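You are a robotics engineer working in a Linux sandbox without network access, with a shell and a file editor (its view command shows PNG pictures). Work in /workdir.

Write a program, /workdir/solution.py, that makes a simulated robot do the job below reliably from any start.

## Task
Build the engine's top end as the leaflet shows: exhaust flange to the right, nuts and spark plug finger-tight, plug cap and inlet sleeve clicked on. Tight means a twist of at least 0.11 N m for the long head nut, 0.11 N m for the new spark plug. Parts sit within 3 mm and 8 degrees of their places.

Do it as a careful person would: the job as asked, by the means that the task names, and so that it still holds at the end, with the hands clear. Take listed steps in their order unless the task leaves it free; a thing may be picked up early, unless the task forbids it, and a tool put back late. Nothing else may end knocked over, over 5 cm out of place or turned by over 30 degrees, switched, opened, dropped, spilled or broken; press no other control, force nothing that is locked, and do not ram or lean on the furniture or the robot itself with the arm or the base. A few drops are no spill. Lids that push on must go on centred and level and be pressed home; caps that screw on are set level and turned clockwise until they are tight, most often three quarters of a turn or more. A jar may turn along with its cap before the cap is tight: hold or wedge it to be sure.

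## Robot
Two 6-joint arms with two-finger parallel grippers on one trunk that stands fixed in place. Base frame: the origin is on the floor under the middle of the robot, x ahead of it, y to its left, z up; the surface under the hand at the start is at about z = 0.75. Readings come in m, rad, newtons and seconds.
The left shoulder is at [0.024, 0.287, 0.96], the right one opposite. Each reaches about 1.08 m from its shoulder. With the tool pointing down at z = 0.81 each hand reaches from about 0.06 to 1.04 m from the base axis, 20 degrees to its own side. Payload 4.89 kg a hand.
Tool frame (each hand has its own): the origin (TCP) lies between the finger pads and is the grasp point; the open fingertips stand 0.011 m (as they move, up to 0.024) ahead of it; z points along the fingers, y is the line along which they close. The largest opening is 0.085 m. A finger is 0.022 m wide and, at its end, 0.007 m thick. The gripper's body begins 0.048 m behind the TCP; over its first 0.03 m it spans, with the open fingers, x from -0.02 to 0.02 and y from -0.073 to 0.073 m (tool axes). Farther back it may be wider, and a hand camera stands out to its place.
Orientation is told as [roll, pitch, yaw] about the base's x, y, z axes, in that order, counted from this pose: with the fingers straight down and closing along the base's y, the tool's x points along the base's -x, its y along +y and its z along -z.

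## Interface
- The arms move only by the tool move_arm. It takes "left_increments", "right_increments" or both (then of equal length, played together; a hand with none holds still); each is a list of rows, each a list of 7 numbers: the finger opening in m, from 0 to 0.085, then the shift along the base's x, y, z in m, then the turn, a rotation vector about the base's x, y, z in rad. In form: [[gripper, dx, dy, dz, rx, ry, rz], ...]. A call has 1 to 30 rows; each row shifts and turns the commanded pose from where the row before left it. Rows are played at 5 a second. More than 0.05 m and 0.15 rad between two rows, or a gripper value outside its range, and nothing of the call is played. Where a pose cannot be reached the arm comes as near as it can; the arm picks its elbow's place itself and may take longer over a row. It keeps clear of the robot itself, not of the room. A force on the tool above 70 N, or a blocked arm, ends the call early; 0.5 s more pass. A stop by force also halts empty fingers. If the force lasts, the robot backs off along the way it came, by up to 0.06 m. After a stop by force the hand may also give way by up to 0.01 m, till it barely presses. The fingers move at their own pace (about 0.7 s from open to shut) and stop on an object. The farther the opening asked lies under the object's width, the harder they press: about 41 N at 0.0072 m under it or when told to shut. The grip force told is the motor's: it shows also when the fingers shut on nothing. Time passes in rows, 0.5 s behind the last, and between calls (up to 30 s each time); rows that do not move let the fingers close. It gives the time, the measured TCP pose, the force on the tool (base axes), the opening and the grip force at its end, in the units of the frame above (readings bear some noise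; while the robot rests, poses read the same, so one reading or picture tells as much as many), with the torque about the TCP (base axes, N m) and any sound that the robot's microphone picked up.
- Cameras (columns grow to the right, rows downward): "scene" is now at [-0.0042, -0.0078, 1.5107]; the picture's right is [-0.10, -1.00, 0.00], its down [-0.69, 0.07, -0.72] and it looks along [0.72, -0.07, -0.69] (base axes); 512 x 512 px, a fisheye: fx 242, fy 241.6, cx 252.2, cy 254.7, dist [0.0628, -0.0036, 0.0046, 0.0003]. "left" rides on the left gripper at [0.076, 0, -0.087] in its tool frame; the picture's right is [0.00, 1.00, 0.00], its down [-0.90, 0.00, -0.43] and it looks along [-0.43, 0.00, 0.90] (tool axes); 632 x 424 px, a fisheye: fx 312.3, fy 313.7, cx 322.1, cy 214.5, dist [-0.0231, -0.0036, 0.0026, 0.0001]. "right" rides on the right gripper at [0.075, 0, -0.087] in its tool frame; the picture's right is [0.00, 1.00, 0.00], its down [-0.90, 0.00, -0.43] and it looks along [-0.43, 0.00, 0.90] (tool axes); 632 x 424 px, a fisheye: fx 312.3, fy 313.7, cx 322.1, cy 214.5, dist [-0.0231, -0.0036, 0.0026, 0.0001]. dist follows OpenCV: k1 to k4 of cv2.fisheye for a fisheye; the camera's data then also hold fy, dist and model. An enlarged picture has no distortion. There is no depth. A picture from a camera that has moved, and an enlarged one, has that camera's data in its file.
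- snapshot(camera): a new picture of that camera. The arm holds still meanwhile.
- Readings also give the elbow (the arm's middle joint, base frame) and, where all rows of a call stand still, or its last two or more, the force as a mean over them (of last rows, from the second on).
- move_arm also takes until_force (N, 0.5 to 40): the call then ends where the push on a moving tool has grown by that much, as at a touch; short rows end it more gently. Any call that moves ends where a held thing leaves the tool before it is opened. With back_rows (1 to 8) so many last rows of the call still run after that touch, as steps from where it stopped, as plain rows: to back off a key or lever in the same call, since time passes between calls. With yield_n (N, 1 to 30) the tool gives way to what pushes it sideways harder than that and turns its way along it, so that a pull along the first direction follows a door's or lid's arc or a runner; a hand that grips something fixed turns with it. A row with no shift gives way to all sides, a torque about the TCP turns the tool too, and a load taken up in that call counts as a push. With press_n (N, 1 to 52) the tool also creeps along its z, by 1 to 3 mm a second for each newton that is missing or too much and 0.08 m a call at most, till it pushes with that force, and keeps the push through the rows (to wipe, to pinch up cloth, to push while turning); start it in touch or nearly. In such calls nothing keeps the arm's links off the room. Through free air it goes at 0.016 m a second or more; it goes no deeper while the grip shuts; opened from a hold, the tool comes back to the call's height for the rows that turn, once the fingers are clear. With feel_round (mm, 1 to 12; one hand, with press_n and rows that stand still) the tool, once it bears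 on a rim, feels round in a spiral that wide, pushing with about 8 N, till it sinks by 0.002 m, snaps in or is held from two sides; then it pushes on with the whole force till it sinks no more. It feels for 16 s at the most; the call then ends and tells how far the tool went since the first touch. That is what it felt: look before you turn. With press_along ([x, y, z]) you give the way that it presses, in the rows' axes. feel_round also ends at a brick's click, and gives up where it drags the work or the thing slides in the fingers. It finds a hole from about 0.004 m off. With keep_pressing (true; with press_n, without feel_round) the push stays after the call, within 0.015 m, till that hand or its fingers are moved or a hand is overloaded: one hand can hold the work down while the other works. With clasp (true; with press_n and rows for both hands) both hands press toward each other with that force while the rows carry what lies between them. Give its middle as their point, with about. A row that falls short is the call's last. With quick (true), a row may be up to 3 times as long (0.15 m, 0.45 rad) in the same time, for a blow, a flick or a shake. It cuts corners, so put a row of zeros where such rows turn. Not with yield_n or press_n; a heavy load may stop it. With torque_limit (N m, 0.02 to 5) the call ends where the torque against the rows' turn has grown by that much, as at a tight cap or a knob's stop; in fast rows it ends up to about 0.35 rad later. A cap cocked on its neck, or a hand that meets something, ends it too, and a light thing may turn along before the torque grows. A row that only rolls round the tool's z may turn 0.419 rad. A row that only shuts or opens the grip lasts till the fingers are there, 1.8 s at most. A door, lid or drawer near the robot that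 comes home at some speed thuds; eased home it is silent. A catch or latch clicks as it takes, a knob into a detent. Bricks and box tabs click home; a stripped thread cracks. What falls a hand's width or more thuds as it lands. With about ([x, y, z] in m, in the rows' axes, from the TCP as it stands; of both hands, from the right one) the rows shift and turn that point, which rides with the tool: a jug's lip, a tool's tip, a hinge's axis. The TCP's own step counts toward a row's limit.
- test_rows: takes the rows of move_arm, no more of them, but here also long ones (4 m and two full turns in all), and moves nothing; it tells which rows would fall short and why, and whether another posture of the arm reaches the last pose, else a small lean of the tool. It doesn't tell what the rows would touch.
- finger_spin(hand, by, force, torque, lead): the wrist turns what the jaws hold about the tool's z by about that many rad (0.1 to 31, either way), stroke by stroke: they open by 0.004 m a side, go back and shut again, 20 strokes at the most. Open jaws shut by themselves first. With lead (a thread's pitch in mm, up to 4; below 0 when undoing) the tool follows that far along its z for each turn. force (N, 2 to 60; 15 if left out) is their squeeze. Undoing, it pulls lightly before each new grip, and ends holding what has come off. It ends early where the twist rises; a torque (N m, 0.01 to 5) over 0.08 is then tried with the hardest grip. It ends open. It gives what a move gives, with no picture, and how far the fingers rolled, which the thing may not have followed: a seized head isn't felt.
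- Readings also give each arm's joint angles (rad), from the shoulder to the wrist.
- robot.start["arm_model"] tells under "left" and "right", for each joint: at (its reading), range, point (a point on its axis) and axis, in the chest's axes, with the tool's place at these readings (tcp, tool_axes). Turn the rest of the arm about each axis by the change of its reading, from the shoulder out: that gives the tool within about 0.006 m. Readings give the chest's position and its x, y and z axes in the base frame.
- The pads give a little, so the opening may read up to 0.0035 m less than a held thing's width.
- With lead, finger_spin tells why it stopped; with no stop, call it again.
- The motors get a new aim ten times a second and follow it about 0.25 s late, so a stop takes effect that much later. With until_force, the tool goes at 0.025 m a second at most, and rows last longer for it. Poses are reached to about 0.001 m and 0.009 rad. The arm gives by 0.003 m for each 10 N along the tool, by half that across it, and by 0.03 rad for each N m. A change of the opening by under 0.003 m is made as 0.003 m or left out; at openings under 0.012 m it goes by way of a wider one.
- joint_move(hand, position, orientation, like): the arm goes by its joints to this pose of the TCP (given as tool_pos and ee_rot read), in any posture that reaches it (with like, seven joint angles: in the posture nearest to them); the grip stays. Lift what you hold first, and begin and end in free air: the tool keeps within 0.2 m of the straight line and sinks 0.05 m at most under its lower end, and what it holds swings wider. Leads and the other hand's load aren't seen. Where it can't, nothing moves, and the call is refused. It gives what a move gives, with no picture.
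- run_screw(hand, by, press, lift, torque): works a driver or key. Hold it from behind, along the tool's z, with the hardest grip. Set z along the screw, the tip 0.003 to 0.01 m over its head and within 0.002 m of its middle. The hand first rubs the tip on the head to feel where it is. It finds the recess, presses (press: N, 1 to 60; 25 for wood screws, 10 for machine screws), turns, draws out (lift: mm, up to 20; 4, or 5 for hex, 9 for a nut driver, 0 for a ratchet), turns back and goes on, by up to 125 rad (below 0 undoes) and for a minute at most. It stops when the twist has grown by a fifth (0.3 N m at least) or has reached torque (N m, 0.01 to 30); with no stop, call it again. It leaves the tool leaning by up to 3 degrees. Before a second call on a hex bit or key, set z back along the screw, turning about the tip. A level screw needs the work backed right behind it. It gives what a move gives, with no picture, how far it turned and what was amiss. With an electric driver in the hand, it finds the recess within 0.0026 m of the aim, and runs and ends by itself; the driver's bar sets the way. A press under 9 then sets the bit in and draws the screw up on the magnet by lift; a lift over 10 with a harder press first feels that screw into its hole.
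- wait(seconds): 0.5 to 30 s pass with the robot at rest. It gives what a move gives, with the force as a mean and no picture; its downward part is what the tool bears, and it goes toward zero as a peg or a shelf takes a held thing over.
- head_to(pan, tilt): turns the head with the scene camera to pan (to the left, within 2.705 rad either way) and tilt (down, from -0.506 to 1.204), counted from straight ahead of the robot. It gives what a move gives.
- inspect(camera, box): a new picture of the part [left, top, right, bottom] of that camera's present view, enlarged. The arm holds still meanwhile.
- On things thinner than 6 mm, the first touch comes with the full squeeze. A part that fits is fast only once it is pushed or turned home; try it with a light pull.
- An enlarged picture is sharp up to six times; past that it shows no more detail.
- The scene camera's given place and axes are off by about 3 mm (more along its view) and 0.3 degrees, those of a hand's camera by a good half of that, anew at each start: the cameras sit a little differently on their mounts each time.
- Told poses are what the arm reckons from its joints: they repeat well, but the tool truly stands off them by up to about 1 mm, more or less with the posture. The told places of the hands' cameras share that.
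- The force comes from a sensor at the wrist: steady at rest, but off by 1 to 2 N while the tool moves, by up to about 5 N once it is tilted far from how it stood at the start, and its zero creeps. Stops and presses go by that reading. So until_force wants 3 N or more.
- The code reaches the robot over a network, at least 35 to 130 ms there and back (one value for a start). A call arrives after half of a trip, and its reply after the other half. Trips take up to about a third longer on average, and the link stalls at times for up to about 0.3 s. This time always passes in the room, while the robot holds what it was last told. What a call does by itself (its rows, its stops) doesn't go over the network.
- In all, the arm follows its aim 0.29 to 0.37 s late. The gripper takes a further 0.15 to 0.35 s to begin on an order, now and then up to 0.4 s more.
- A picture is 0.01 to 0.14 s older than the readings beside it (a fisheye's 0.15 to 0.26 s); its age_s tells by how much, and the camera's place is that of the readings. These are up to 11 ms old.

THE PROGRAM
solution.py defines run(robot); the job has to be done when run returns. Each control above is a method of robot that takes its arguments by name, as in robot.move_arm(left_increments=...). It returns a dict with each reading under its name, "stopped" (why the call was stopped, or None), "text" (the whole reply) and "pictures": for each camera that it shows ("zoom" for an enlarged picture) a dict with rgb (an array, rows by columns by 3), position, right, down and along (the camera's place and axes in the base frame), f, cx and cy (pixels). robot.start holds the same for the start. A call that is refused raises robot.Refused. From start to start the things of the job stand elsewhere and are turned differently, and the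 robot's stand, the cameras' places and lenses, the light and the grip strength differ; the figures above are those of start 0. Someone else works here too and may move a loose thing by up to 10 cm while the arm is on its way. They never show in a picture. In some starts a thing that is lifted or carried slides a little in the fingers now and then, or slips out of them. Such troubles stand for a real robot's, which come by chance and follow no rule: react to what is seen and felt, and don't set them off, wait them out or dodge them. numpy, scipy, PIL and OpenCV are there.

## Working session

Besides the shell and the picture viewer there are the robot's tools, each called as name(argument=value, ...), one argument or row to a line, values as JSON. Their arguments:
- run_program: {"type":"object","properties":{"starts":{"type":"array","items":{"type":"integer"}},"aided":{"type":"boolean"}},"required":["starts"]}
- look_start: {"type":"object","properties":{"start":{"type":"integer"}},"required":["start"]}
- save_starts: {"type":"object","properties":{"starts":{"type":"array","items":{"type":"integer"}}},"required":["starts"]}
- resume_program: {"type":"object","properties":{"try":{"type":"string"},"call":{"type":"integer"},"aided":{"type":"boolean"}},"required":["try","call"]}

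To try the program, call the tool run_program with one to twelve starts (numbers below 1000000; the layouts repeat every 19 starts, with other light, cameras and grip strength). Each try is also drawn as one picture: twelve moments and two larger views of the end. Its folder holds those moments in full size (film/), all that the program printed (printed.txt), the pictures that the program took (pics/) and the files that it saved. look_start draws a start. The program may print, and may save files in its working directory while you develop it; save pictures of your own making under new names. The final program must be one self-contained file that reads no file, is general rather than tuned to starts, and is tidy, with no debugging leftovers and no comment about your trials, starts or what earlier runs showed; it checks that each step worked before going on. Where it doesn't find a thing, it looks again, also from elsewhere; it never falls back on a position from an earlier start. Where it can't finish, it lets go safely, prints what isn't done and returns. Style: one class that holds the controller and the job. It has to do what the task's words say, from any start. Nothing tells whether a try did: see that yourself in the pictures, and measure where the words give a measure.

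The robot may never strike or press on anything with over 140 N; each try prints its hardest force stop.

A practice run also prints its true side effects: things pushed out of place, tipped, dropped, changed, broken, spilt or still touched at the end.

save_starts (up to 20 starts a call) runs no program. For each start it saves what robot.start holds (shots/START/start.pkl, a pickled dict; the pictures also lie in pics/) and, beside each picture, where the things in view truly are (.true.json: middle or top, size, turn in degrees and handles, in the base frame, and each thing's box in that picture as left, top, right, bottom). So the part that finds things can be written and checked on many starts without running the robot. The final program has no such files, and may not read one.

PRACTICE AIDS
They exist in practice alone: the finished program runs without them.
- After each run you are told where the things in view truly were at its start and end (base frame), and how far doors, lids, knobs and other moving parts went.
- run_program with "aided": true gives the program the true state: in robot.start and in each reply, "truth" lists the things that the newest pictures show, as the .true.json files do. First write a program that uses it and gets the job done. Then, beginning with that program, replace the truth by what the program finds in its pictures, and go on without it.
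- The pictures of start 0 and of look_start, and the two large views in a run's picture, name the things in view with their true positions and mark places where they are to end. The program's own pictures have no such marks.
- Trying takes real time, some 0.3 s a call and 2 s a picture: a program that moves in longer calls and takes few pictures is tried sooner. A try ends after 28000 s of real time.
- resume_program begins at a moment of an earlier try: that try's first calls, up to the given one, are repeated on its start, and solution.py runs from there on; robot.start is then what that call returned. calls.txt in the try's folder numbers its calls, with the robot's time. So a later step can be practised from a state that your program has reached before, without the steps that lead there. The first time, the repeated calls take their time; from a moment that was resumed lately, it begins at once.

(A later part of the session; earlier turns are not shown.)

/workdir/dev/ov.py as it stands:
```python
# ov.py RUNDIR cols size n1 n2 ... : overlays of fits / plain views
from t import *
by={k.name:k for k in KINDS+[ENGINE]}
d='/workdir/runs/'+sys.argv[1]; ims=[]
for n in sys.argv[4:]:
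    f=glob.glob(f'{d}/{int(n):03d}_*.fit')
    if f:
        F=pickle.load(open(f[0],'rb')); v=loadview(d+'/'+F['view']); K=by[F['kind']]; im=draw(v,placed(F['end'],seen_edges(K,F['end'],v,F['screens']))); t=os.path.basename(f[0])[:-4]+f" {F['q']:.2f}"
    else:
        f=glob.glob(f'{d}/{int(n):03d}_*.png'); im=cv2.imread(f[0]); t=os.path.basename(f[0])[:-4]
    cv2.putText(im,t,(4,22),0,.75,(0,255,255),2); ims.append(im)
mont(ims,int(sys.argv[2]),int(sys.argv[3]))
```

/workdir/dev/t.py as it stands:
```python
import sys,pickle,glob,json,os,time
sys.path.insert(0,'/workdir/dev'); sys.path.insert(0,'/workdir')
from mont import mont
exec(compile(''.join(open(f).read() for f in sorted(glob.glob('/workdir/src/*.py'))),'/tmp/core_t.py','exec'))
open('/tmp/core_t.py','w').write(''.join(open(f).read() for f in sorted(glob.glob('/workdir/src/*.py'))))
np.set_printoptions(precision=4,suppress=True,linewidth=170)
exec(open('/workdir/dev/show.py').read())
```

resume_program(
  try="020_start0",
  call=104,
)

```text
start 0: the program ran to its end; ended at 1637 s after 448 calls; force stops 0; side effects: en nut0 on the floor; picture: runs/022_start0/film.png
truly, at the start (base frame, m): green foot gasket middle [0.805, 0.265, 0.763], turned -90.0 degrees; cylinder barrel middle [0.687, 0.119, 0.785], turned -142.0 degrees; copper head gasket middle [0.682, 0.265, 0.763], turned -90.0 degrees; cylinder head middle [0.855, 0.105, 0.765], turned 160.0 degrees; hollow dowel middle [0.664, -0.312, 0.758], turned -89.0 degrees; hollow dowel middle [0.685, -0.345, 0.758], turned 71.0 degrees; head washer middle [0.743, -0.218, 0.763], turned -90.0 degrees; head washer middle [0.651, -0.218, 0.763], turned -90.0 degrees; head washer middle [0.697, -0.218, 0.763], turned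 -90.0 degrees; head washer middle [0.789, -0.218, 0.763], turned -90.0 degrees; long head nut middle [0.622, -0.158, 0.756], turned 84.0 degrees; long head nut middle [0.646, -0.271, 0.756], turned 130.0 degrees; long head nut middle [0.85, -0.34, 0.756], turned 0.0 degrees; long head nut middle [0.819, -0.275, 0.756], turned 53.0 degrees; new spark plug middle [0.683, -0.541, 0.76], turned -117.0 degrees; red plug cap middle [0.788, -0.367, 0.76], turned -49.0 degrees
truly, at the end (base frame, m): green foot gasket middle [0.775, -0.07, 0.799], turned -179.0 degrees; cylinder barrel middle [0.775, -0.077, 0.834], turned -90.0 degrees; copper head gasket middle [0.775, -0.07, 0.87], turned 0.0 degrees; cylinder head middle [0.775, -0.069, 0.886], turned -90.0 degrees; hollow dowel middle [0.742, -0.038, 0.806], turned 180.0 degrees; head washer middle [0.743, -0.037, 0.888], turned -137.0 degrees; head washer middle [0.808, -0.102, 0.888], turned -136.0 degrees; head washer middle [0.742, -0.102, 0.888], turned -45.0 degrees; head washer middle [0.807, -0.037, 0.888], turned -45.0 degrees; long head nut middle [0.951, 0.174, 0.007], turned -152.0 degrees; long head nut middle [0.742, -0.103, 0.901], turned 18.0 degrees; long head nut middle [0.742, -0.037, 0.901], turned 66.0 degrees; long head nut middle [0.808, -0.037, 0.901], turned 73.0 degrees; new spark plug middle [0.683, -0.541, 0.76], turned -117.0 degrees; red plug cap middle [0.788, -0.367, 0.76], turned -49.0 degrees; inlet sleeve middle [0.863, -0.43, 0.766], turned 102.0 degrees
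=5: tcp [-32.1  33.6 185.8] part [-31.9  32.6 146.5] F [ 0.5 -1.4 -0.6] gap 12.8/40.5 stopped in row 6 (right hand): FORCE
    fit 124_nut_check_grip q 0.61 d [0.5 0.2 0.4] t [ 0.  -0.7  0. ]
1272.6 #456 r spin: tcp [-31.9  32.2 181.8] part [-31.6  31.9 142.1] F [ 0.4 -0.5  0.2] gap 20.0/0.0 fingers rolled: 19.548 | strokes: 7
    fit 125_nut_screw_down q 0.73 d [-1.   0.7 -0.7] t [-0.  -0.   1.5]
1335.1 #458 r spin: tcp [-32.2  31.5 177.8] F [ 0.8 -0.4 -0.4] gap 20.0/0.1 fingers rolled: 15.708 | strokes: 6
    fit 126_nut_screw_down q 0.77 d [-0.9  0.7  0.1] t [-0.  -0.   0.4]
1360.6 #460 r spin: tcp [-31.9  31.7 177.2] F [ 0.7 -0.4 -0.4] gap 20.0/0.0 fingers rolled: 2.234 | strokes: 3 | stopped: the twist at the wrist rose to the torque asked for
    fit 127_engine_engine_in q 0.88 d [-0.1 -0.8  0.1] t [ 0.  0. -0.]
    fit 128_nut_find_in_seat q 0.68 d [0.1 0.1 1. ] t [ -0.1  -0.3 -22.3]
  SEAT long head nut (array([0.2, 0. , 1. ]), np.float64(0.3))
STATE n13 call 463 clock 1364.3
===== 13 long head nut
    stock 129 at [ -80. -260.] + -
    stock 130 at [ 100. -260.] + -
    stock 131 at [ 100. -460.] + -
    stock 132 at [ -80. -460.] + -
    stock 133 at [-80. -60.] + -
    stock 134 at [100. -60.] + -
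    stock 135 at [100. 170.] + -
    stock 136 at [100. 330.] + -
    stock 137 at [-80. 330.] + -
    stock 138 at [-80. 170.] + -
    stock 139 at [ 120. -210.] + -
    stock 140 at [ 120. -410.] + -
    stock 141 at [-100. -410.] + -
    stock 142 at [-100. -210.] + -
    stock 143 at [-100.  -10.] + -
    stock 144 at [120. -10.] + -
    stock 145 at [120. 220.] + -
    stock 146 at [120. 380.] + -
    stock 147 at [-100.  380.] + -
    stock 148 at [-100.  220.] + -
    stock 149 at [-120. -260.] + -
    stock 150 at [-120. -460.] + -
    stock 151 at [ 140. -460.] + cap[34, -328]1.1 -
    stock 152 at [ 140. -260.] + - cap[34, -328]1.1
    stock 153 at [140. -60.] + -
    stock 154 at [-120.  -60.] + -
    stock 155 at [-120.  170.] + -
    stock 156 at [-120.  330.] + -
    stock 157 at [140. 330.] + -
    stock 158 at [140. 170.] + -
    stock 159 at [-140. -210.] + nut[-105, -93]0.8 -
    stock 160 at [-140. -410.] + -
    stock 161 at [ 160. -410.] + -
    stock 162 at [ 160. -210.] + -
    stock 163 at [160. -10.] + -
    stock 164 at [-140.  -10.] + - nut[-105, -93]0.8
    stock 165 at [-140.  220.] + -
    stock 166 at [-140.  380.] + -
    stock 167 at [160. 380.] + -
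    stock 168 at [160. 220.] + -
STOPPED no long head nut can be found
```

```bash
cd /workdir; grep -v 'stock 1[3-6]' runs/022_start0/printed.txt | cut -c1-230 | sed -n '1,150p'
```

```text
STATE n2 call 105 clock 292.7
===== 2 green foot gasket
    stock 001 at [ 32. 334.] + -
    fit 002_gasket_measure q 1.00 d [-1.3 -0.4 -0.1] t [-0.   0.  -0.1]
  pick green foot gasket left at [ 28.8 335.6  12.6] lean 6 w 18/27 cost 0.7 -> seat
    fit 003_gasket_measure q 0.91 d [1.3 0.4 0.2] t [-0. -0.  0.]
 317.6 #114 l until_force=6: tcp [ -9.  335.7  31.2] F [-0.3 -0.6  0.4] gap 26.8/0.1 
 320.7 #116 l jaws 14.8: tcp [ -9.  335.7  31.4] F [-0.5 -0.8  0.6] gap 18.0/17.5 
    fit 004_gasket_check_grip q 0.91 d [0.2 1.  0.2] t [ 0.2 -0.2 -0.9]
    fit 005_engine_engine_in q 0.86 d [ 1.5 -0.1  0. ] t [ 0. -0.  0.]
    fit 006_gasket_check_grip q 0.88 d [0.  0.1 0.1] t [-0.  -0.1 -0.1]
 334.6 #123 l settled [-0.2  0.2 -0.5]: tcp [  2.   37.8 174.7] part [  1.3  -0.2 154.9] F [-1.  -0.9  0.2] gap 18.0/17.7 
 338.0 #124 l until_force=5: tcp [  2.2  37.3 136. ] part [  1.5  -0.7 116.2] F [-0.3 -0.4  0.1] gap 18.0/17.9 
    fit 007_gasket_check_grip q 0.77 d [ 0.1 -0.  -0. ] t [-0.2  0.1 -0.1]
 340.0 #126 l jaws 23.0: tcp [  2.2  37.3 136.3] F [-0.4 -0.6  0.1] gap 23.6/0.1 
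    fit 008_engine_engine_in q 0.73 d [ 1.3 -0.2  0.1] t [ 0. -0.  0.]
    fit 009_gasket_find_in_seat q 0.77 d [-0.   0.4 -0.5] t [-0.3  0.2  0.3]
  SEAT green foot gasket (array([-0. ,  0.4, -0.5]), np.float64(0.4))
STATE n3 call 129 clock 343.9
===== 3 cylinder barrel
    stock 010 at [-82. 194.] + -
    fit 011_barrel_measure q 0.96 d [ 0.1  0.2 -0. ] t [0.  0.  2.6]
  pick cylinder barrel left at [-81.9 192.2  35. ] lean 0 w 26/35 cost 0.5 -> seat
    fit 012_barrel_measure q 0.80 d [ 0.3 -0.1 -0. ] t [ 0. -0. -0.]
 357.8 #136 l until_force=6: tcp [-50.3 216.2  83.8] F [-0.4 -0.6  0.1] gap 34.8/0.0 
 360.7 #138 l jaws 13.7: tcp [-50.3 216.5  84.2] F [-0.5  0.7  1. ] gap 25.6/40.9 
    fit 013_barrel_check_grip q 0.78 d [0.1 0.9 1.1] t [-1.  -0.2 -0.3]
    fit 014_engine_engine_in q 1.00 d [ 2.  -0.3  0. ] t [-0. -0.  0.]
    fit 015_barrel_check_grip q 0.79 d [-0.1  0.4  0.2] t [-0.6 -0.   0. ]
 374.4 #147 l settled [-0.   0.2  0.4]: tcp [  2.1  39.3 240.3] part [  1.8  -0.4 155.8] F [-0.8 -1.2 -9.9] gap 25.6/41.1 
 383.4 #149 l until_force=5: tcp [  1.5  39.3 133.8] part [ 1.3 -0.6 49.4] F [-0.4 -2.  -7.1] gap 25.6/41.0 stopped in row 7 (left hand): FORCE
    fit 016_barrel_check_grip q 0.71 d [0.  0.1 0.2] t [-0.1  0.1  0. ]
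 385.2 #151 l jaws 30.6: tcp [  1.6  39.3 133.9] F [-0.9 -1.1  0.3] gap 30.4/0.0 
    fit 017_engine_engine_in q 0.82 d [ 1.4 -0.3  0.1] t [ 0. -0. -0.]
    fit 018_barrel_find_in_seat q 0.77 d [ 0.1  0.2 -0. ] t [ 0.  -0.  -0.1]
  SEAT cylinder barrel (array([ 0.1,  0.2, -0. ]), np.float64(0.0))
STATE n4 call 154 clock 389.0
===== 4 copper head gasket
    stock 019 at [-92. 338.] + -
    fit 020_gasket_measure q 1.00 d [-1.  -2.8  0.2] t [-0.   0.   2.4]
  pick copper head gasket left at [-92.9 333.2  13. ] lean 0 w 18/27 cost 0.6 -> seat
    fit 021_gasket_measure q 0.96 d [-0.3  0.  -0.3] t [-0.  -0.  -0.1]
 404.8 #161 l until_force=6: tcp [-56.7 333.1  31.9] F [-0.2 -0.7  0.6] gap 28.0/0.0 
 407.7 #163 l jaws 15.4: tcp [-56.8 333.1  32.1] F [-0.4 -0.9  0.4] gap 18.4/19.4 
    fit 022_gasket_check_grip q 0.89 d [-0.1  0.7  0.2] t [ 0.2 -0.1 -0.9]
    fit 023_engine_engine_in q 0.14 d [-0.1 -0.2  0. ] t [-0. -0.  0.]
    fit 024_gasket_check_grip q 0.88 d [-0.3  0.  -0.1] t [-0.  -0.2 -0.1]
 422.7 #172 l settled [ 0.   0.3 -0.4]: tcp [  0.4  35.6 175.3] part [  0.  -0. 155.] F [-0.6 -0.6 -0.1] gap 18.4/19.2 
 424.0 #173 l until_force=5: tcp [  0.9  35.4 171.8] part [  0.5  -0.2 151.5] F [-0.5 -0.9 -0.6] gap 18.4/19.0 stopped in row 4 (left hand): FORCE
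 429.3 #174 l press_n=8 feel_round=3: tcp [  1.1  35.  142.6] part [  0.9  -0.6 122.3] F [-0.6 -0.4  1.2] gap 18.4/19.5 the left tool went since the first touch: [0.0004, -0.0003, -0.0129] | stopped in row 3 (left hand): it sank a
    fit 025_gasket_check_grip q 0.80 d [ 0.2  0.1 -0.2] t [ 0.3 -0.1  0.1]
 431.3 #176 l jaws 23.4: tcp [  1.1  35.  142.6] F [-0.8 -0.5  0.4] gap 23.2/0.1 
    fit 026_engine_engine_in q 0.87 d [ 1.6 -0.2  0. ] t [ 0.  0. -0.]
    fit 027_gasket_find_in_seat q 0.88 d [-0.2 -0.  -0.1] t [-0.1  0.1  0.1]
  SEAT copper head gasket (array([-0.2, -0. , -0.1]), np.float64(0.1))
STATE n5 call 179 clock 434.2
===== 5 cylinder head
    stock 028 at [ 82. 174.] + -
    fit 029_head_measure q 0.88 d [-1.1 -0.7  0.7] t [-0.   0.  -0.3]
  pick cylinder head left at [ 78.9 173.3  15.7] lean 0 w 32/41 cost 0.4 -> seat
    fit 030_head_measure q 0.75 d [-0.3 -0.2  0. ] t [-0.  -0.  -0.1]
 448.8 #186 l until_force=6: tcp [ 90.2 200.9  41.2] F [-0.5 -0.6  0.2] gap 41.2/0.0 
 451.7 #188 l jaws 20.4: tcp [ 90.2 200.9  41.3] F [-1.1 -0.8  2.2] gap 32.4/40.6 
    fit 031_head_check_grip q 0.71 d [1.  1.2 0.2] t [ 0.1 -0.1  0.1]
    fit 032_engine_engine_in q 0.72 d [ 0.1 -0.4  0. ] t [-0.  0.  0.]
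    fit 033_head_check_grip q 0.65 d [ 0.8 -0.2  1.7] t [0.2 4.3 0.2]
 469.0 #198 l settled [0.3 0.2 0.2]: tcp [-29.8  -0.5 196. ] part [  0.3  -0.6 155.6] F [-0.5 -1.1 -3.8] gap 32.4/41.5 
 471.5 #199 l until_force=5: tcp [-30.4  -1.3 177.1] part [ -0.3  -1.5 136.7] F [-0.4 -0.5 -1.5] gap 32.4/40.6 stopped in row 9 (left hand): FORCE
 474.4 #200 l press_n=8 feel_round=3: tcp [-29.2  -0.9 166.5] part [  1.1  -0.6 126.2] F [ 0.3 -1.4 -1.6] gap 32.4/40.9 the left tool went since the first touch: [0.001, 0.0001, -0.0105] | stopped in row 3 (left hand): it sank and
    fit 034_head_check_grip q 0.61 d [-0.4  0.3  0.4] t [-0.1 -0.2 -0.1]
 480.8 #202 l jaws 37.4: tcp [-29.2  -0.9 166.5] F [ 0.1 -0.7  0.6] gap 33.6/0.1 
    fit 035_engine_engine_in q 0.86 d [ 1.6 -0.2  0.1] t [ 0. -0.  0.]
    fit 036_head_find_in_seat q 0.68 d [-0.1  0.2  0.6] t [ 0.1 -0.4  0.3]
  SEAT cylinder head (array([-0. ,  0.2,  0.6]), np.float64(0.4))
STATE n6 call 205 clock 483.9
===== 6 head washer
    stock 037 at [  15. -149.] + -
    fit 038_washer_measure q 0.66 d [-0.3 -0.3 -0. ] t [-0. -0. -0.]
  pick head washer right at [  14.9 -148.3   13.2] lean 0 w 19/28 cost 0.6 -> seat
    fit 039_washer_measure q 0.89 d [-0.3 -0.3 -0.2] t [-0.  0. -0.]
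 504.0 #213 r until_force=6: tcp [  25.2 -149.    28.9] F [ 0.5 -0.1  0. ] gap 28.4/0.1 
 506.9 #215 r jaws 7.0: tcp [  25.2 -149.    29.1] F [0.3 0.  0.1] gap 18.8/41.1 
    fit 040_washer_check_grip q 0.86 d [-0.3 -0.2 -0.2] t [0.  0.2 0. ]
    fit 041_engine_engine_in q 0.85 d [ 0.4 -0.6 -0. ] t [ 0.  0. -0.]
    fit 042_washer_check_grip q 0.81 d [ 0.2 -0.2  0.1] t [ 0.  -0.2 -0. ]
 520.2 #224 r settled [0.2 0.6 0.7]: tcp [ 40.5  39.8 173.4] part [ 33.1  32.4 156.2] F [ 0.1  0.1 -0.1] gap 18.8/40.8 
 522.1 #225 r until_force=5: tcp [ 40.3  38.9 165.4] part [ 32.9  31.5 148.2] F [ 0.1 -0.1 -0.1] gap 18.8/40.6 
    fit 043_washer_check_grip q 0.81 d [-0.3  0.  -0.2] t [ 0.   0.1 -0. ]
 524.1 #227 r jaws 23.8: tcp [ 40.3  38.9 165.6] F [ 0.  -0.2  0.1] gap 24.0/0.1 
    fit 044_engine_engine_in q 0.83 d [-0.8 -0.   0.1] t [0. 0. 0.]
    fit 045_washer_find_in_seat q 0.71 d [-0.4  0.2  0.4] t [ 0.1  0.  -0. ]
  SEAT head washer (array([-0.4,  0.2,  0.4]), np.float64(0.1))
STATE n7 call 231 clock 534.2
===== 7 head washer
    stock 046 at [ -30. -149.] + -
    fit 047_washer_measure q 0.67 d [-0.4 -0.3 -0. ] t [-0. -0. -0.]
  pick head washer right at [ -30.8 -148.3   13.2] lean 0 w 19/28 cost 0.6 -> seat
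    fit 048_washer_measure q 0.91 d [-0.3 -0.6 -0.2] t [0. 0. 0.]
 552.0 #238 r until_force=6: tcp [ -37.6 -150.2   35. ] F [ 0.2  0.  -0.3] gap 27.6/0.1 
 554.9 #240 r jaws 7.0: tcp [ -37.7 -150.2   35.1] F [ 0.2 -0.1 -0.1] gap 18.8/40.9 
    fit 049_washer_check_grip q 0.74 d [-0.1 -1.  -0.1] t [-0.  0. -0.]
    fit 050_engine_engine_in q 0.88 d [ 0.3 -1.1  0. ] t [ 0. -0.  0.]
    fit 051_washer_check_grip q 0.76 d [0.1 0.  0.1] t [0.  0.1 0. ]
 566.0 #247 r settled [0.1 0.3 0.5]: tcp [-37.   36.1 179.3] part [-32.1  31.6 156. ] F [0.1 0.2 0.3] gap 18.8/40.7 
 567.8 #248 r until_force=5: tcp [-37.   36.  171.8] part [-32.1  31.5 148.5] F [ 0.1 -0.2  0.1] gap 18.8/40.9 
    fit 052_washer_check_grip q 0.65 d [-0.  -0.1  0.1] t [ 0.   0.1 -0. ]
 569.6 #250 r jaws 23.8: tcp [-37.   36.  171.7] F [ 0.1 -0.5 -0.1] gap 23.6/0.0 
    fit 053_engine_engine_in q 0.91 d [ 0.3 -0.8  0.1] t [ 0.  0. -0.]
    fit 054_washer_find_in_seat q 0.53 d [-0.1 -0.3  1.1] t [ 0.1  0.1 -0. ]
    fit 055_washer_find_in_seat q 0.43 d [-0.4  0.1 -4.1] t [ 0. -0.  0.]
    fit 056_washer_find_in_seat q 0.32 d [ 0.3  0.3 -0.1] t [ 0. -0. -0.]
  SEAT head washer (array([-0.1, -0.3,  1.1]), np.float64(0.1))
STATE n8 call 253 clock 573.0
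===== 8 head washer
    stock 057 at [ -78. -149.] + -
    fit 058_washer_measure q 0.66 d [ 0.7  0.6 -0. ] t [-0. -0. -0.]
  pick head washer right at [ -76.9 -148.2   13.2] lean 0 w 19/28 cost 0.6 -> seat
    fit 059_washer_measure q 0.90 d [-0.2 -0.4 -0.2] t [0. 0. 0.]
 586.7 #260 r until_force=6: tcp [ -83.4 -149.1   34.7] F [0.6 0.1 0.3] gap 27.6/0.0 
 589.6 #262 r jaws 7.0: tcp [ -83.4 -149.1   34.7] F [ 0.7 -0.1  0.3] gap 18.8/41.0 
    fit 060_washer_check_grip q 0.71 d [-0.1 -0.3 -0. ] t [ 0.  0. -0.]
    fit 061_engine_engine_in q 0.87 d [1. 0. 0.] t [-0. -0.  0.]
    fit 062_washer_check_grip q 0.75 d [ 0.  -0.2  0.1] t [ 0. -0.  0.]
 601.8 #271 r settled [ 0.1 -0.7  0.1]: tcp [-36.  -37.6 178.5] part [-31.5 -33.2 155.6] F [ 0.1 -0.3  0. ] gap 18.8/40.8 
 603.6 #272 r until_force=5: tcp [-35.8 -37.5 171.6] part [-31.3 -33.1 148.7] F [0.3 0.  0.4] gap 18.8/41.3 
    fit 063_washer_check_grip q 0.66 d [-0.   0.1  0.1] t [-0.   0.1 -0. ]
 605.3 #274 r jaws 23.8: tcp [-35.9 -37.6 171.7] F [ 0.7 -0.1  0.2] gap 23.6/0.1 
    fit 064_engine_engine_in q 0.88 d [ 0.7 -0.1  0.1] t [-0.  0.  0.]
    fit 065_washer_find_in_seat q 0.59 d [-0.1  0.3  0.1] t [-0.1  0.  -0. ]
  SEAT head washer (array([-0.1,  0.3,  0.1]), np.float64(0.1))
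STATE n9 call 277 clock 608.7
===== 9 head washer
    stock 066 at [-123. -149.] + -
    fit 067_washer_measure q 0.71 d [-0.5 -0.3 -0. ] t [-0. -0. -0.]
  pick head washer right at [-123.  -148.3   13.2] lean 0 w 19/28 cost 0.6 -> seat
    fit 068_washer_measure q 0.90 d [-0.4 -0.3 -0.2] t [0. 0. 0.]
 620.1 #284 r until_force=6: tcp [-115.9 -149.6   35.1] F [ 0.4 -0.1  0.2] gap 28.0/0.2 
 623.2 #286 r jaws 7.0: tcp [-115.9 -149.7   35. ] F [0.1 0.2 0.4] gap 18.8/40.9 
    fit 069_washer_check_grip q 0.82 d [-0.3 -0.8 -0.1] t [-0.   0.2  0. ]
    fit 070_engine_engine_in q 0.92 d [ 0.2 -1.   0. ] t [ 0.  0. -0.]
    fit 071_washer_check_grip q 0.85 d [-0.1  0.1  0.1] t [0.  0.3 0. ]
 635.6 #295 r settled [-0.  -0.3  0.4]: tcp [ 37.3 -38.9 179.1] part [ 32.7 -33.8 155.9] F [0.1 0.1 0.3] gap 18.8/40.9 
 637.3 #296 r until_force=5: tcp [ 37.8 -38.7 171.1] part [ 33.2 -33.6 147.9] F [ 0.7 -0.4 -0.6] gap 18.8/41.1 
    fit 072_washer_check_grip q 0.71 d [-0.1  0.1  0.1] t [0.  0.2 0. ]
 639.3 #298 r jaws 23.8: tcp [ 37.8 -38.7 171.1] F [ 0.2 -0.7 -0.5] gap 23.6/0.0 
    fit 073_engine_engine_in q 0.83 d [0.  0.9 0.1] t [-0. -0. -0.]
    fit 074_washer_find_in_seat q 0.60 d [0.  0.1 0.4] t [0. 0. 0.]
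  SEAT head washer (array([0. , 0.1, 0.4]), np.float64(0.0))
STATE n10 call 302 clock 649.2
===== 10 long head nut
```

```bash
cd /workdir && grep -v 'stock 1[3-6]' runs/022_start0/printed.txt | cut -c1-250 | sed -n '150,260p'
```

```text
===== 10 long head nut
    stock 075 at [-152.  -89.] + -
    fit 076_nut_measure q 0.70 d [-0.1  0.4  1.5] t [-1.6 -0.  -0. ]
  pick long head nut right at [-151.9  -88.4    6.4] lean 30 w 15/24 cost 1.1 -> (array([ -50., -220.,    0.]), '')
    fit 077_nut_measure q 0.79 d [-0.2  0.  -0.1] t [ 0.2  0.  -0. ]
 664.5 #309 r until_force=6: tcp [-164.1  -86.7   27. ] F [ 0.6  1.  -1. ] gap 23.6/0.0 
 667.6 #311 r jaws 3.0: tcp [-164.2  -86.7   27. ] F [ 0.7  0.7 -0.7] gap 14.8/40.7 
    fit 078_nut_check_grip q 0.68 d [-0.1  0.5  0. ] t [0.  0.5 0. ]
 672.0 #314 r : tcp [-139.8 -117.5   77.4] part [-118.3 -115.4   53.5] F [ 0.2  0.4 -0.9] gap 3.6/0.1 stopped in row 9 (right hand): the held thing left the tool
Trying again: the right arm stopped in row 9 (right hand): the held thing left the tool; the commanded pose is now the measured one.
 675.1 #316 r jaws 8.6: tcp [-139.8 -117.5   77.4] F [ 0.1  0.6 -0.7] gap 9.2/0.1 
    stock 079 at [  46. -206.] + -
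    fit 080_nut_measure q 0.76 d [-0.  -0.2  0.3] t [-0.7 -0.  -0. ]
  pick long head nut right at [  44.4 -206.3    6.5] lean 25 w 15/24 cost 1.3 -> (array([  10., -220.,    0.]), '')
    fit 081_nut_measure q 0.66 d [-0.1 -0.  -0.5] t [ 0.9  0.  -0. ]
 687.4 #324 r until_force=6: tcp [  36.3 -200.8   27.2] F [-0.3  0.5 -0.5] gap 23.6/0.0 
 690.3 #326 r jaws 3.0: tcp [  36.3 -200.8   27.4] F [-0.2  0.5 -0.5] gap 14.8/40.8 
    fit 082_nut_check_grip q 0.68 d [-0.2 -0.1 -0. ] t [0.  0.2 0. ]
    fit 083_nut_check_grip q 0.68 d [-0.   0.2  0. ] t [ 0.  -0.1 -0. ]
 701.7 #332 r until_force=3: tcp [   9.2 -240.8   21.4] part [   9.4 -219.9   -1.2] F [1.4 0.5 0.9] gap 14.8/40.9 stopped in row 9 (right hand): FORCE
 705.2 #334 r jaws 19.8: tcp [   9.  -240.7   22.6] F [ 1.3  0.5 -0.1] gap 20.0/0.0 
    stock 084 at [  10. -220.] + -
    fit 085_nut_measure q 0.27 d [-1.1 -0.3 -0. ] t [ 0.  -0.   0.5]
Trying again: the long head nut is not as it was seen.
 717.4 #340 r jaws 90.2: tcp [  43.3 -221.5  202.4] F [ 0.  -0.2 -0.4] gap 85.2/0.0 
    stock 086 at [  11. -219.] + -
    fit 087_nut_measure q 0.43 d [-0.6  0.9  0. ] t [-0.   0.  -1.1]
  pick long head nut right at [   9.3 -219.1   12. ] lean 0 w 13/22 cost 0.6 -> seat
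    fit 088_nut_measure q 0.67 d [-0.1 -0.4 -0.1] t [ 0.  -0.  -0.8]
 727.7 #348 r until_force=6: tcp [   9.7 -219.9   38.7] F [-0.2 -0.5  0.1] gap 22.0/0.1 
 730.6 #350 r jaws 1.0: tcp [   9.7 -219.9   38.7] F [-0.2 -0.4 -0.2] gap 12.8/40.2 
    fit 089_nut_check_grip q 0.71 d [ 0.1 -0.3  0.2] t [-0.  -0.5  0. ]
    fit 090_engine_engine_in q 0.92 d [0.4 0.6 0. ] t [-0.  0.  0.]
    fit 091_nut_check_grip q 0.71 d [-0.1 -0.1 -0. ] t [-0.  -0.4 -0. ]
 746.6 #360 r settled [0.5 0.2 0.1]: tcp [ 33.4  34.1 194.5] part [ 33.2  33.1 155.6] F [ 0.3  0.  -0.8] gap 12.8/41.0 
 748.8 #361 r until_force=5: tcp [ 33.2  33.4 185.9] part [ 33.   32.4 147. ] F [ 0.6 -0.2  0. ] gap 12.8/40.4 stopped in row 6 (right hand): FORCE
    fit 092_nut_check_grip q 0.55 d [0.3 0.2 0.3] t [ 0.  -0.5  0. ]
 815.0 #363 r spin: tcp [ 33.6  32.1 182.7] part [ 33.6  32.7 143.5] F [0.1 0.2 0. ] gap 20.0/0.0 fingers rolled: 19.548 | strokes: 7
    fit 093_nut_screw_down q 0.79 d [-0.7  0.4 -0.3] t [-0.  -0.   2.9]
 877.0 #365 r spin: tcp [ 33.6  32.5 179.2] F [ 0.5 -0.2 -1. ] gap 20.0/0.0 fingers rolled: 15.708 | strokes: 6
    fit 094_nut_screw_down q 0.61 d [-0.8  0.5  1.8] t [-0.  -0.   2.9]
 901.8 #367 r spin: tcp [ 32.8  32.  179.3] F [ 0.1 -0.2 -0.3] gap 20.0/0.0 fingers rolled: 2.217 | strokes: 3 | stopped: the twist at the wrist rose to the torque asked for
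    fit 095_engine_engine_in q 0.76 d [-0.7 -0.2  0.1] t [0. 0. 0.]
    fit 096_nut_find_in_seat q 0.80 d [-0.2 -0.1  0.5] t [ -0.    0.1 -17.4]
  SEAT long head nut (array([-0.2, -0.1,  0.5]), np.float64(0.1))
STATE n11 call 370 clock 908.0
===== 11 long head nut
    stock 097 at [-129. -201.] + -
    fit 098_nut_measure q 0.76 d [-0.1 -0.2 -0.7] t [0.4 0.  0. ]
  pick long head nut right at [-127.9 -201.1    6.4] lean 30 w 15/24 cost 1.2 -> (array([-110., -220.,    0.]), '')
    fit 099_nut_measure q 0.78 d [-0.1  0.  -0.3] t [0.2 0.  0. ]
 925.7 #378 r until_force=6: tcp [-137.2 -208.6   26.7] F [ 0.8  0.7 -0.4] gap 23.6/0.1 
 928.5 #380 r jaws 3.0: tcp [-137.3 -208.6   26.7] F [ 0.9  0.1 -0.4] gap 14.8/40.5 
    fit 100_nut_check_grip q 0.72 d [-0.1  0.5  0. ] t [0.  0.3 0. ]
    fit 101_nut_check_grip q 0.63 d [0.2 0.  0.2] t [ 0.  -0.1  0. ]
 943.2 #387 r until_force=3: tcp [-120.6 -237.4   22.9] part [-110.1 -219.7   -1.5] F [2.5 1.3 0.2] gap 14.8/40.9 stopped in row 9 (right hand): FORCE
 946.4 #389 r jaws 19.8: tcp [-120.6 -237.3   23.8] F [ 1.9  1.2 -0.3] gap 20.0/0.1 
    stock 102 at [-110. -220.] + -
    fit 103_nut_measure q 0.56 d [-0.1  0.2 -0. ] t [ 0.  -0.   0.4]
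  pick long head nut right at [-110.1 -219.8   12. ] lean 0 w 13/22 cost 0.3 -> seat
    fit 104_nut_measure q 0.77 d [-0.2  0.6 -0.1] t [-0.  -0.   1.6]
 963.0 #397 r until_force=6: tcp [-110.4 -219.9   38.4] F [0.9 0.  0. ] gap 22.4/0.1 
 966.1 #399 r jaws 1.0: tcp [-110.4 -219.9   38.5] F [ 0.6 -0.1  0. ] gap 12.8/40.7 
    fit 105_nut_check_grip q 0.60 d [-0.   0.   0.1] t [ 0.  -0.2 -0. ]
    fit 106_engine_engine_in q 0.84 d [0.7 0.6 0. ] t [-0. -0. -0.]
    fit 107_nut_check_grip q 0.73 d [-0.  -0.3  0.1] t [ 0. -0. -0.]
 978.8 #408 r settled [-0.   0.1 -0. ]: tcp [-31.5 -32.2 194.2] part [-31.7 -32.1 155.5] F [0.1 0.  0. ] gap 12.8/40.5 
 981.0 #409 r until_force=5: tcp [-32.3 -32.7 185. ] part [-32.5 -32.6 146.3] F [-0.3 -0.4 -0.1] gap 12.8/40.9 stopped in row 6 (right hand): FORCE
    fit 108_nut_check_grip q 0.70 d [-0.   0.   0.1] t [ 0.  -0.4  0. ]
1046.5 #411 r spin: tcp [-32.2 -33.2 181.8] part [-32.9 -34.3 143. ] F [ 0.4 -0.5 -0.3] gap 20.0/0.0 fingers rolled: 19.722 | strokes: 7
    fit 109_nut_screw_down q 0.75 d [-0.8  0.8 -0.4] t [-0.  -0.   1.4]
1108.8 #413 r spin: tcp [-31.7 -33.1 179.2] F [ 0.6  0.1 -0.9] gap 20.0/0.1 fingers rolled: 15.708 | strokes: 6
    fit 110_nut_screw_down q 0.79 d [-0.6  0.6 -0.7] t [-0.  -0.   2.6]
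1133.7 #415 r spin: tcp [-32. -33. 178.] F [ 0.6  0.2 -0.5] gap 20.0/0.2 fingers rolled: 2.234 | strokes: 3 | stopped: the twist at the wrist rose to the torque asked for
    fit 111_engine_engine_in q 0.83 d [0.9 0.1 0.1] t [-0.  0. -0.]
    fit 112_nut_find_in_seat q 0.70 d [0.1 0.2 1. ] t [ -0.   -0.1 -11.4]
  SEAT long head nut (array([0.1, 0.2, 1. ]), np.float64(0.1))
STATE n12 call 418 clock 1139.8
===== 12 long head nut
    stock 113 at [  75. -271.] + -
    fit 114_nut_measure q 0.70 d [-0.   0.3  0.6] t [-1.3  0.  -0. ]
  pick long head nut right at [  75.  -270.6    6.5] lean 30 w 15/24 cost 1.2 -> (array([  10., -220.,    0.]), '')
    fit 115_nut_measure q 0.65 d [-0.  -0.3 -0.5] t [-1.1  0.  -0. ]
1154.5 #425 r until_force=6: tcp [  75.4 -258.9   27.7] F [-0.6  0.7 -0.7] gap 23.6/0.2 
1157.4 #427 r jaws 3.0: tcp [  75.4 -258.8   27.7] F [-0.5  0.4 -0.9] gap 14.8/41.3 
    fit 116_nut_check_grip q 0.65 d [0.  0.7 0.1] t [-0.   0.1 -0. ]
    fit 117_nut_check_grip q 0.66 d [-0.   0.2 -0.1] t [-0.  -0.1 -0. ]
1169.5 #433 r until_force=3: tcp [   9.4 -242.7   23.4] part [   9.7 -221.4   -0.9] F [1.9 0.1 1.5] gap 14.8/40.9 stopped in row 9 (right hand): FORCE
1172.4 #435 r jaws 19.8: tcp [   9.6 -241.6   24.3] F [1.5 0.4 0.4] gap 20.0/0.0 
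    stock 118 at [  10. -220.] + -
    fit 119_nut_measure q 0.60 d [ 0.1 -0.  -0. ] t [-0.   0.  -2.7]
  pick long head nut right at [  10. -220.   12.] lean 0 w 13/22 cost 0.3 -> seat
    fit 120_nut_measure q 0.81 d [-0.5  0.1 -0.1] t [ 0.  -0.  -0.4]
1186.6 #443 r until_force=6: tcp [  10.5 -219.2   39.1] F [ 1.  -0.1 -0.1] gap 22.4/0.2 
1189.5 #445 r jaws 1.0: tcp [  10.4 -219.2   39.1] F [ 1.2  0.  -0.3] gap 12.8/40.6 
    fit 121_nut_check_grip q 0.68 d [-0.3  0.5 -0. ] t [-0.  -0.3  0. ]
    fit 122_engine_engine_in q 0.92 d [0.3 0.9 0. ] t [ 0.  0. -0.]
    fit 123_nut_check_grip q 0.76 d [-0.  -0.1  0.1] t [-0.  -0.5  0. ]
1203.5 #453 r settled [-0.2  0.2  0.1]: tcp [-32.6  34.5 194.9] part [-32.3  33.6 155.6] F [ 0.  -0.3 -0.7] gap 12.8/40.9 
1205.8 #454 r until_force=5: tcp [-32.1  33.6 185.8] part [-31.9  32.6 146.5] F [ 0.5 -1.4 -0.6] gap 12.8/40.5 stopped in row 6 (right hand): FORCE
    fit 124_nut_check_grip q 0.61 d [0.5 0.2 0.4] t [ 0.  -0.7  0. ]
1272.6 #456 r spin: tcp [-31.9  32.2 181.8] part [-31.6  31.9 142.1] F [ 0.4 -0.5  0.2] gap 20.0/0.0 fingers rolled: 19.548 | strokes: 7
    fit 125_nut_screw_down q 0.73 d [-1.   0.7 -0.7] t [-0.  -0.   1.5]
1335.1 #458 r spin: tcp [-32.2  31.5 177.8] F [ 0.8 -0.4 -0.4] gap 20.0/0.1 fingers rolled: 15.708 | strokes: 6
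    fit 126_nut_screw_down q 0.77 d [-0.9  0.7  0.1] t [-0.  -0.   0.4]
1360.6 #460 r spin: tcp [-31.9  31.7 177.2] F [ 0.7 -0.4 -0.4] gap 20.0/0.0 fingers rolled: 2.234 | strokes: 3 | stopped: the twist at the wrist rose to the torque asked for
    fit 127_engine_engine_in q 0.88 d [-0.1 -0.8  0.1] t [ 0.  0. -0.]
    fit 128_nut_find_in_seat q 0.68 d [0.1 0.1 1. ] t [ -0.1  -0.3 -22.3]
  SEAT long head nut (array([0.2, 0. , 1. ]), np.float64(0.3))
STATE n13 call 463 clock 1364.3
===== 13 long head nut
```

```bash
cd /workdir/dev && python3 ov.py 022_start0 3 520 23 33 34 78 85 96; ls ../runs/022_start0/pics | head -5; ls ../runs/022_start0/pics | wc -l; sed -n '305,318p' ../runs/022_start0/calls.txt; du -sh ../runs; df -h /workdir | tail -1
```

```text
137_zoom.json
137_zoom.png
143_zoom.json
143_zoom.png
144_zoom.json
312
305 658.3 s inspect
306 661.3 s move_arm
307 661.4 s inspect
308 662.9 s move_arm
309 664.5 s move_arm
310 665.6 s move_arm
311 667.6 s move_arm
312 669.3 s move_arm
313 669.4 s inspect
314 672.0 s move_arm
315 673.1 s move_arm
316 675.1 s move_arm
317 676.4 s move_arm
318 679.6 s move_arm
1.1G	../runs
/dev/vda        252G  2.6G   79G   4% /
```

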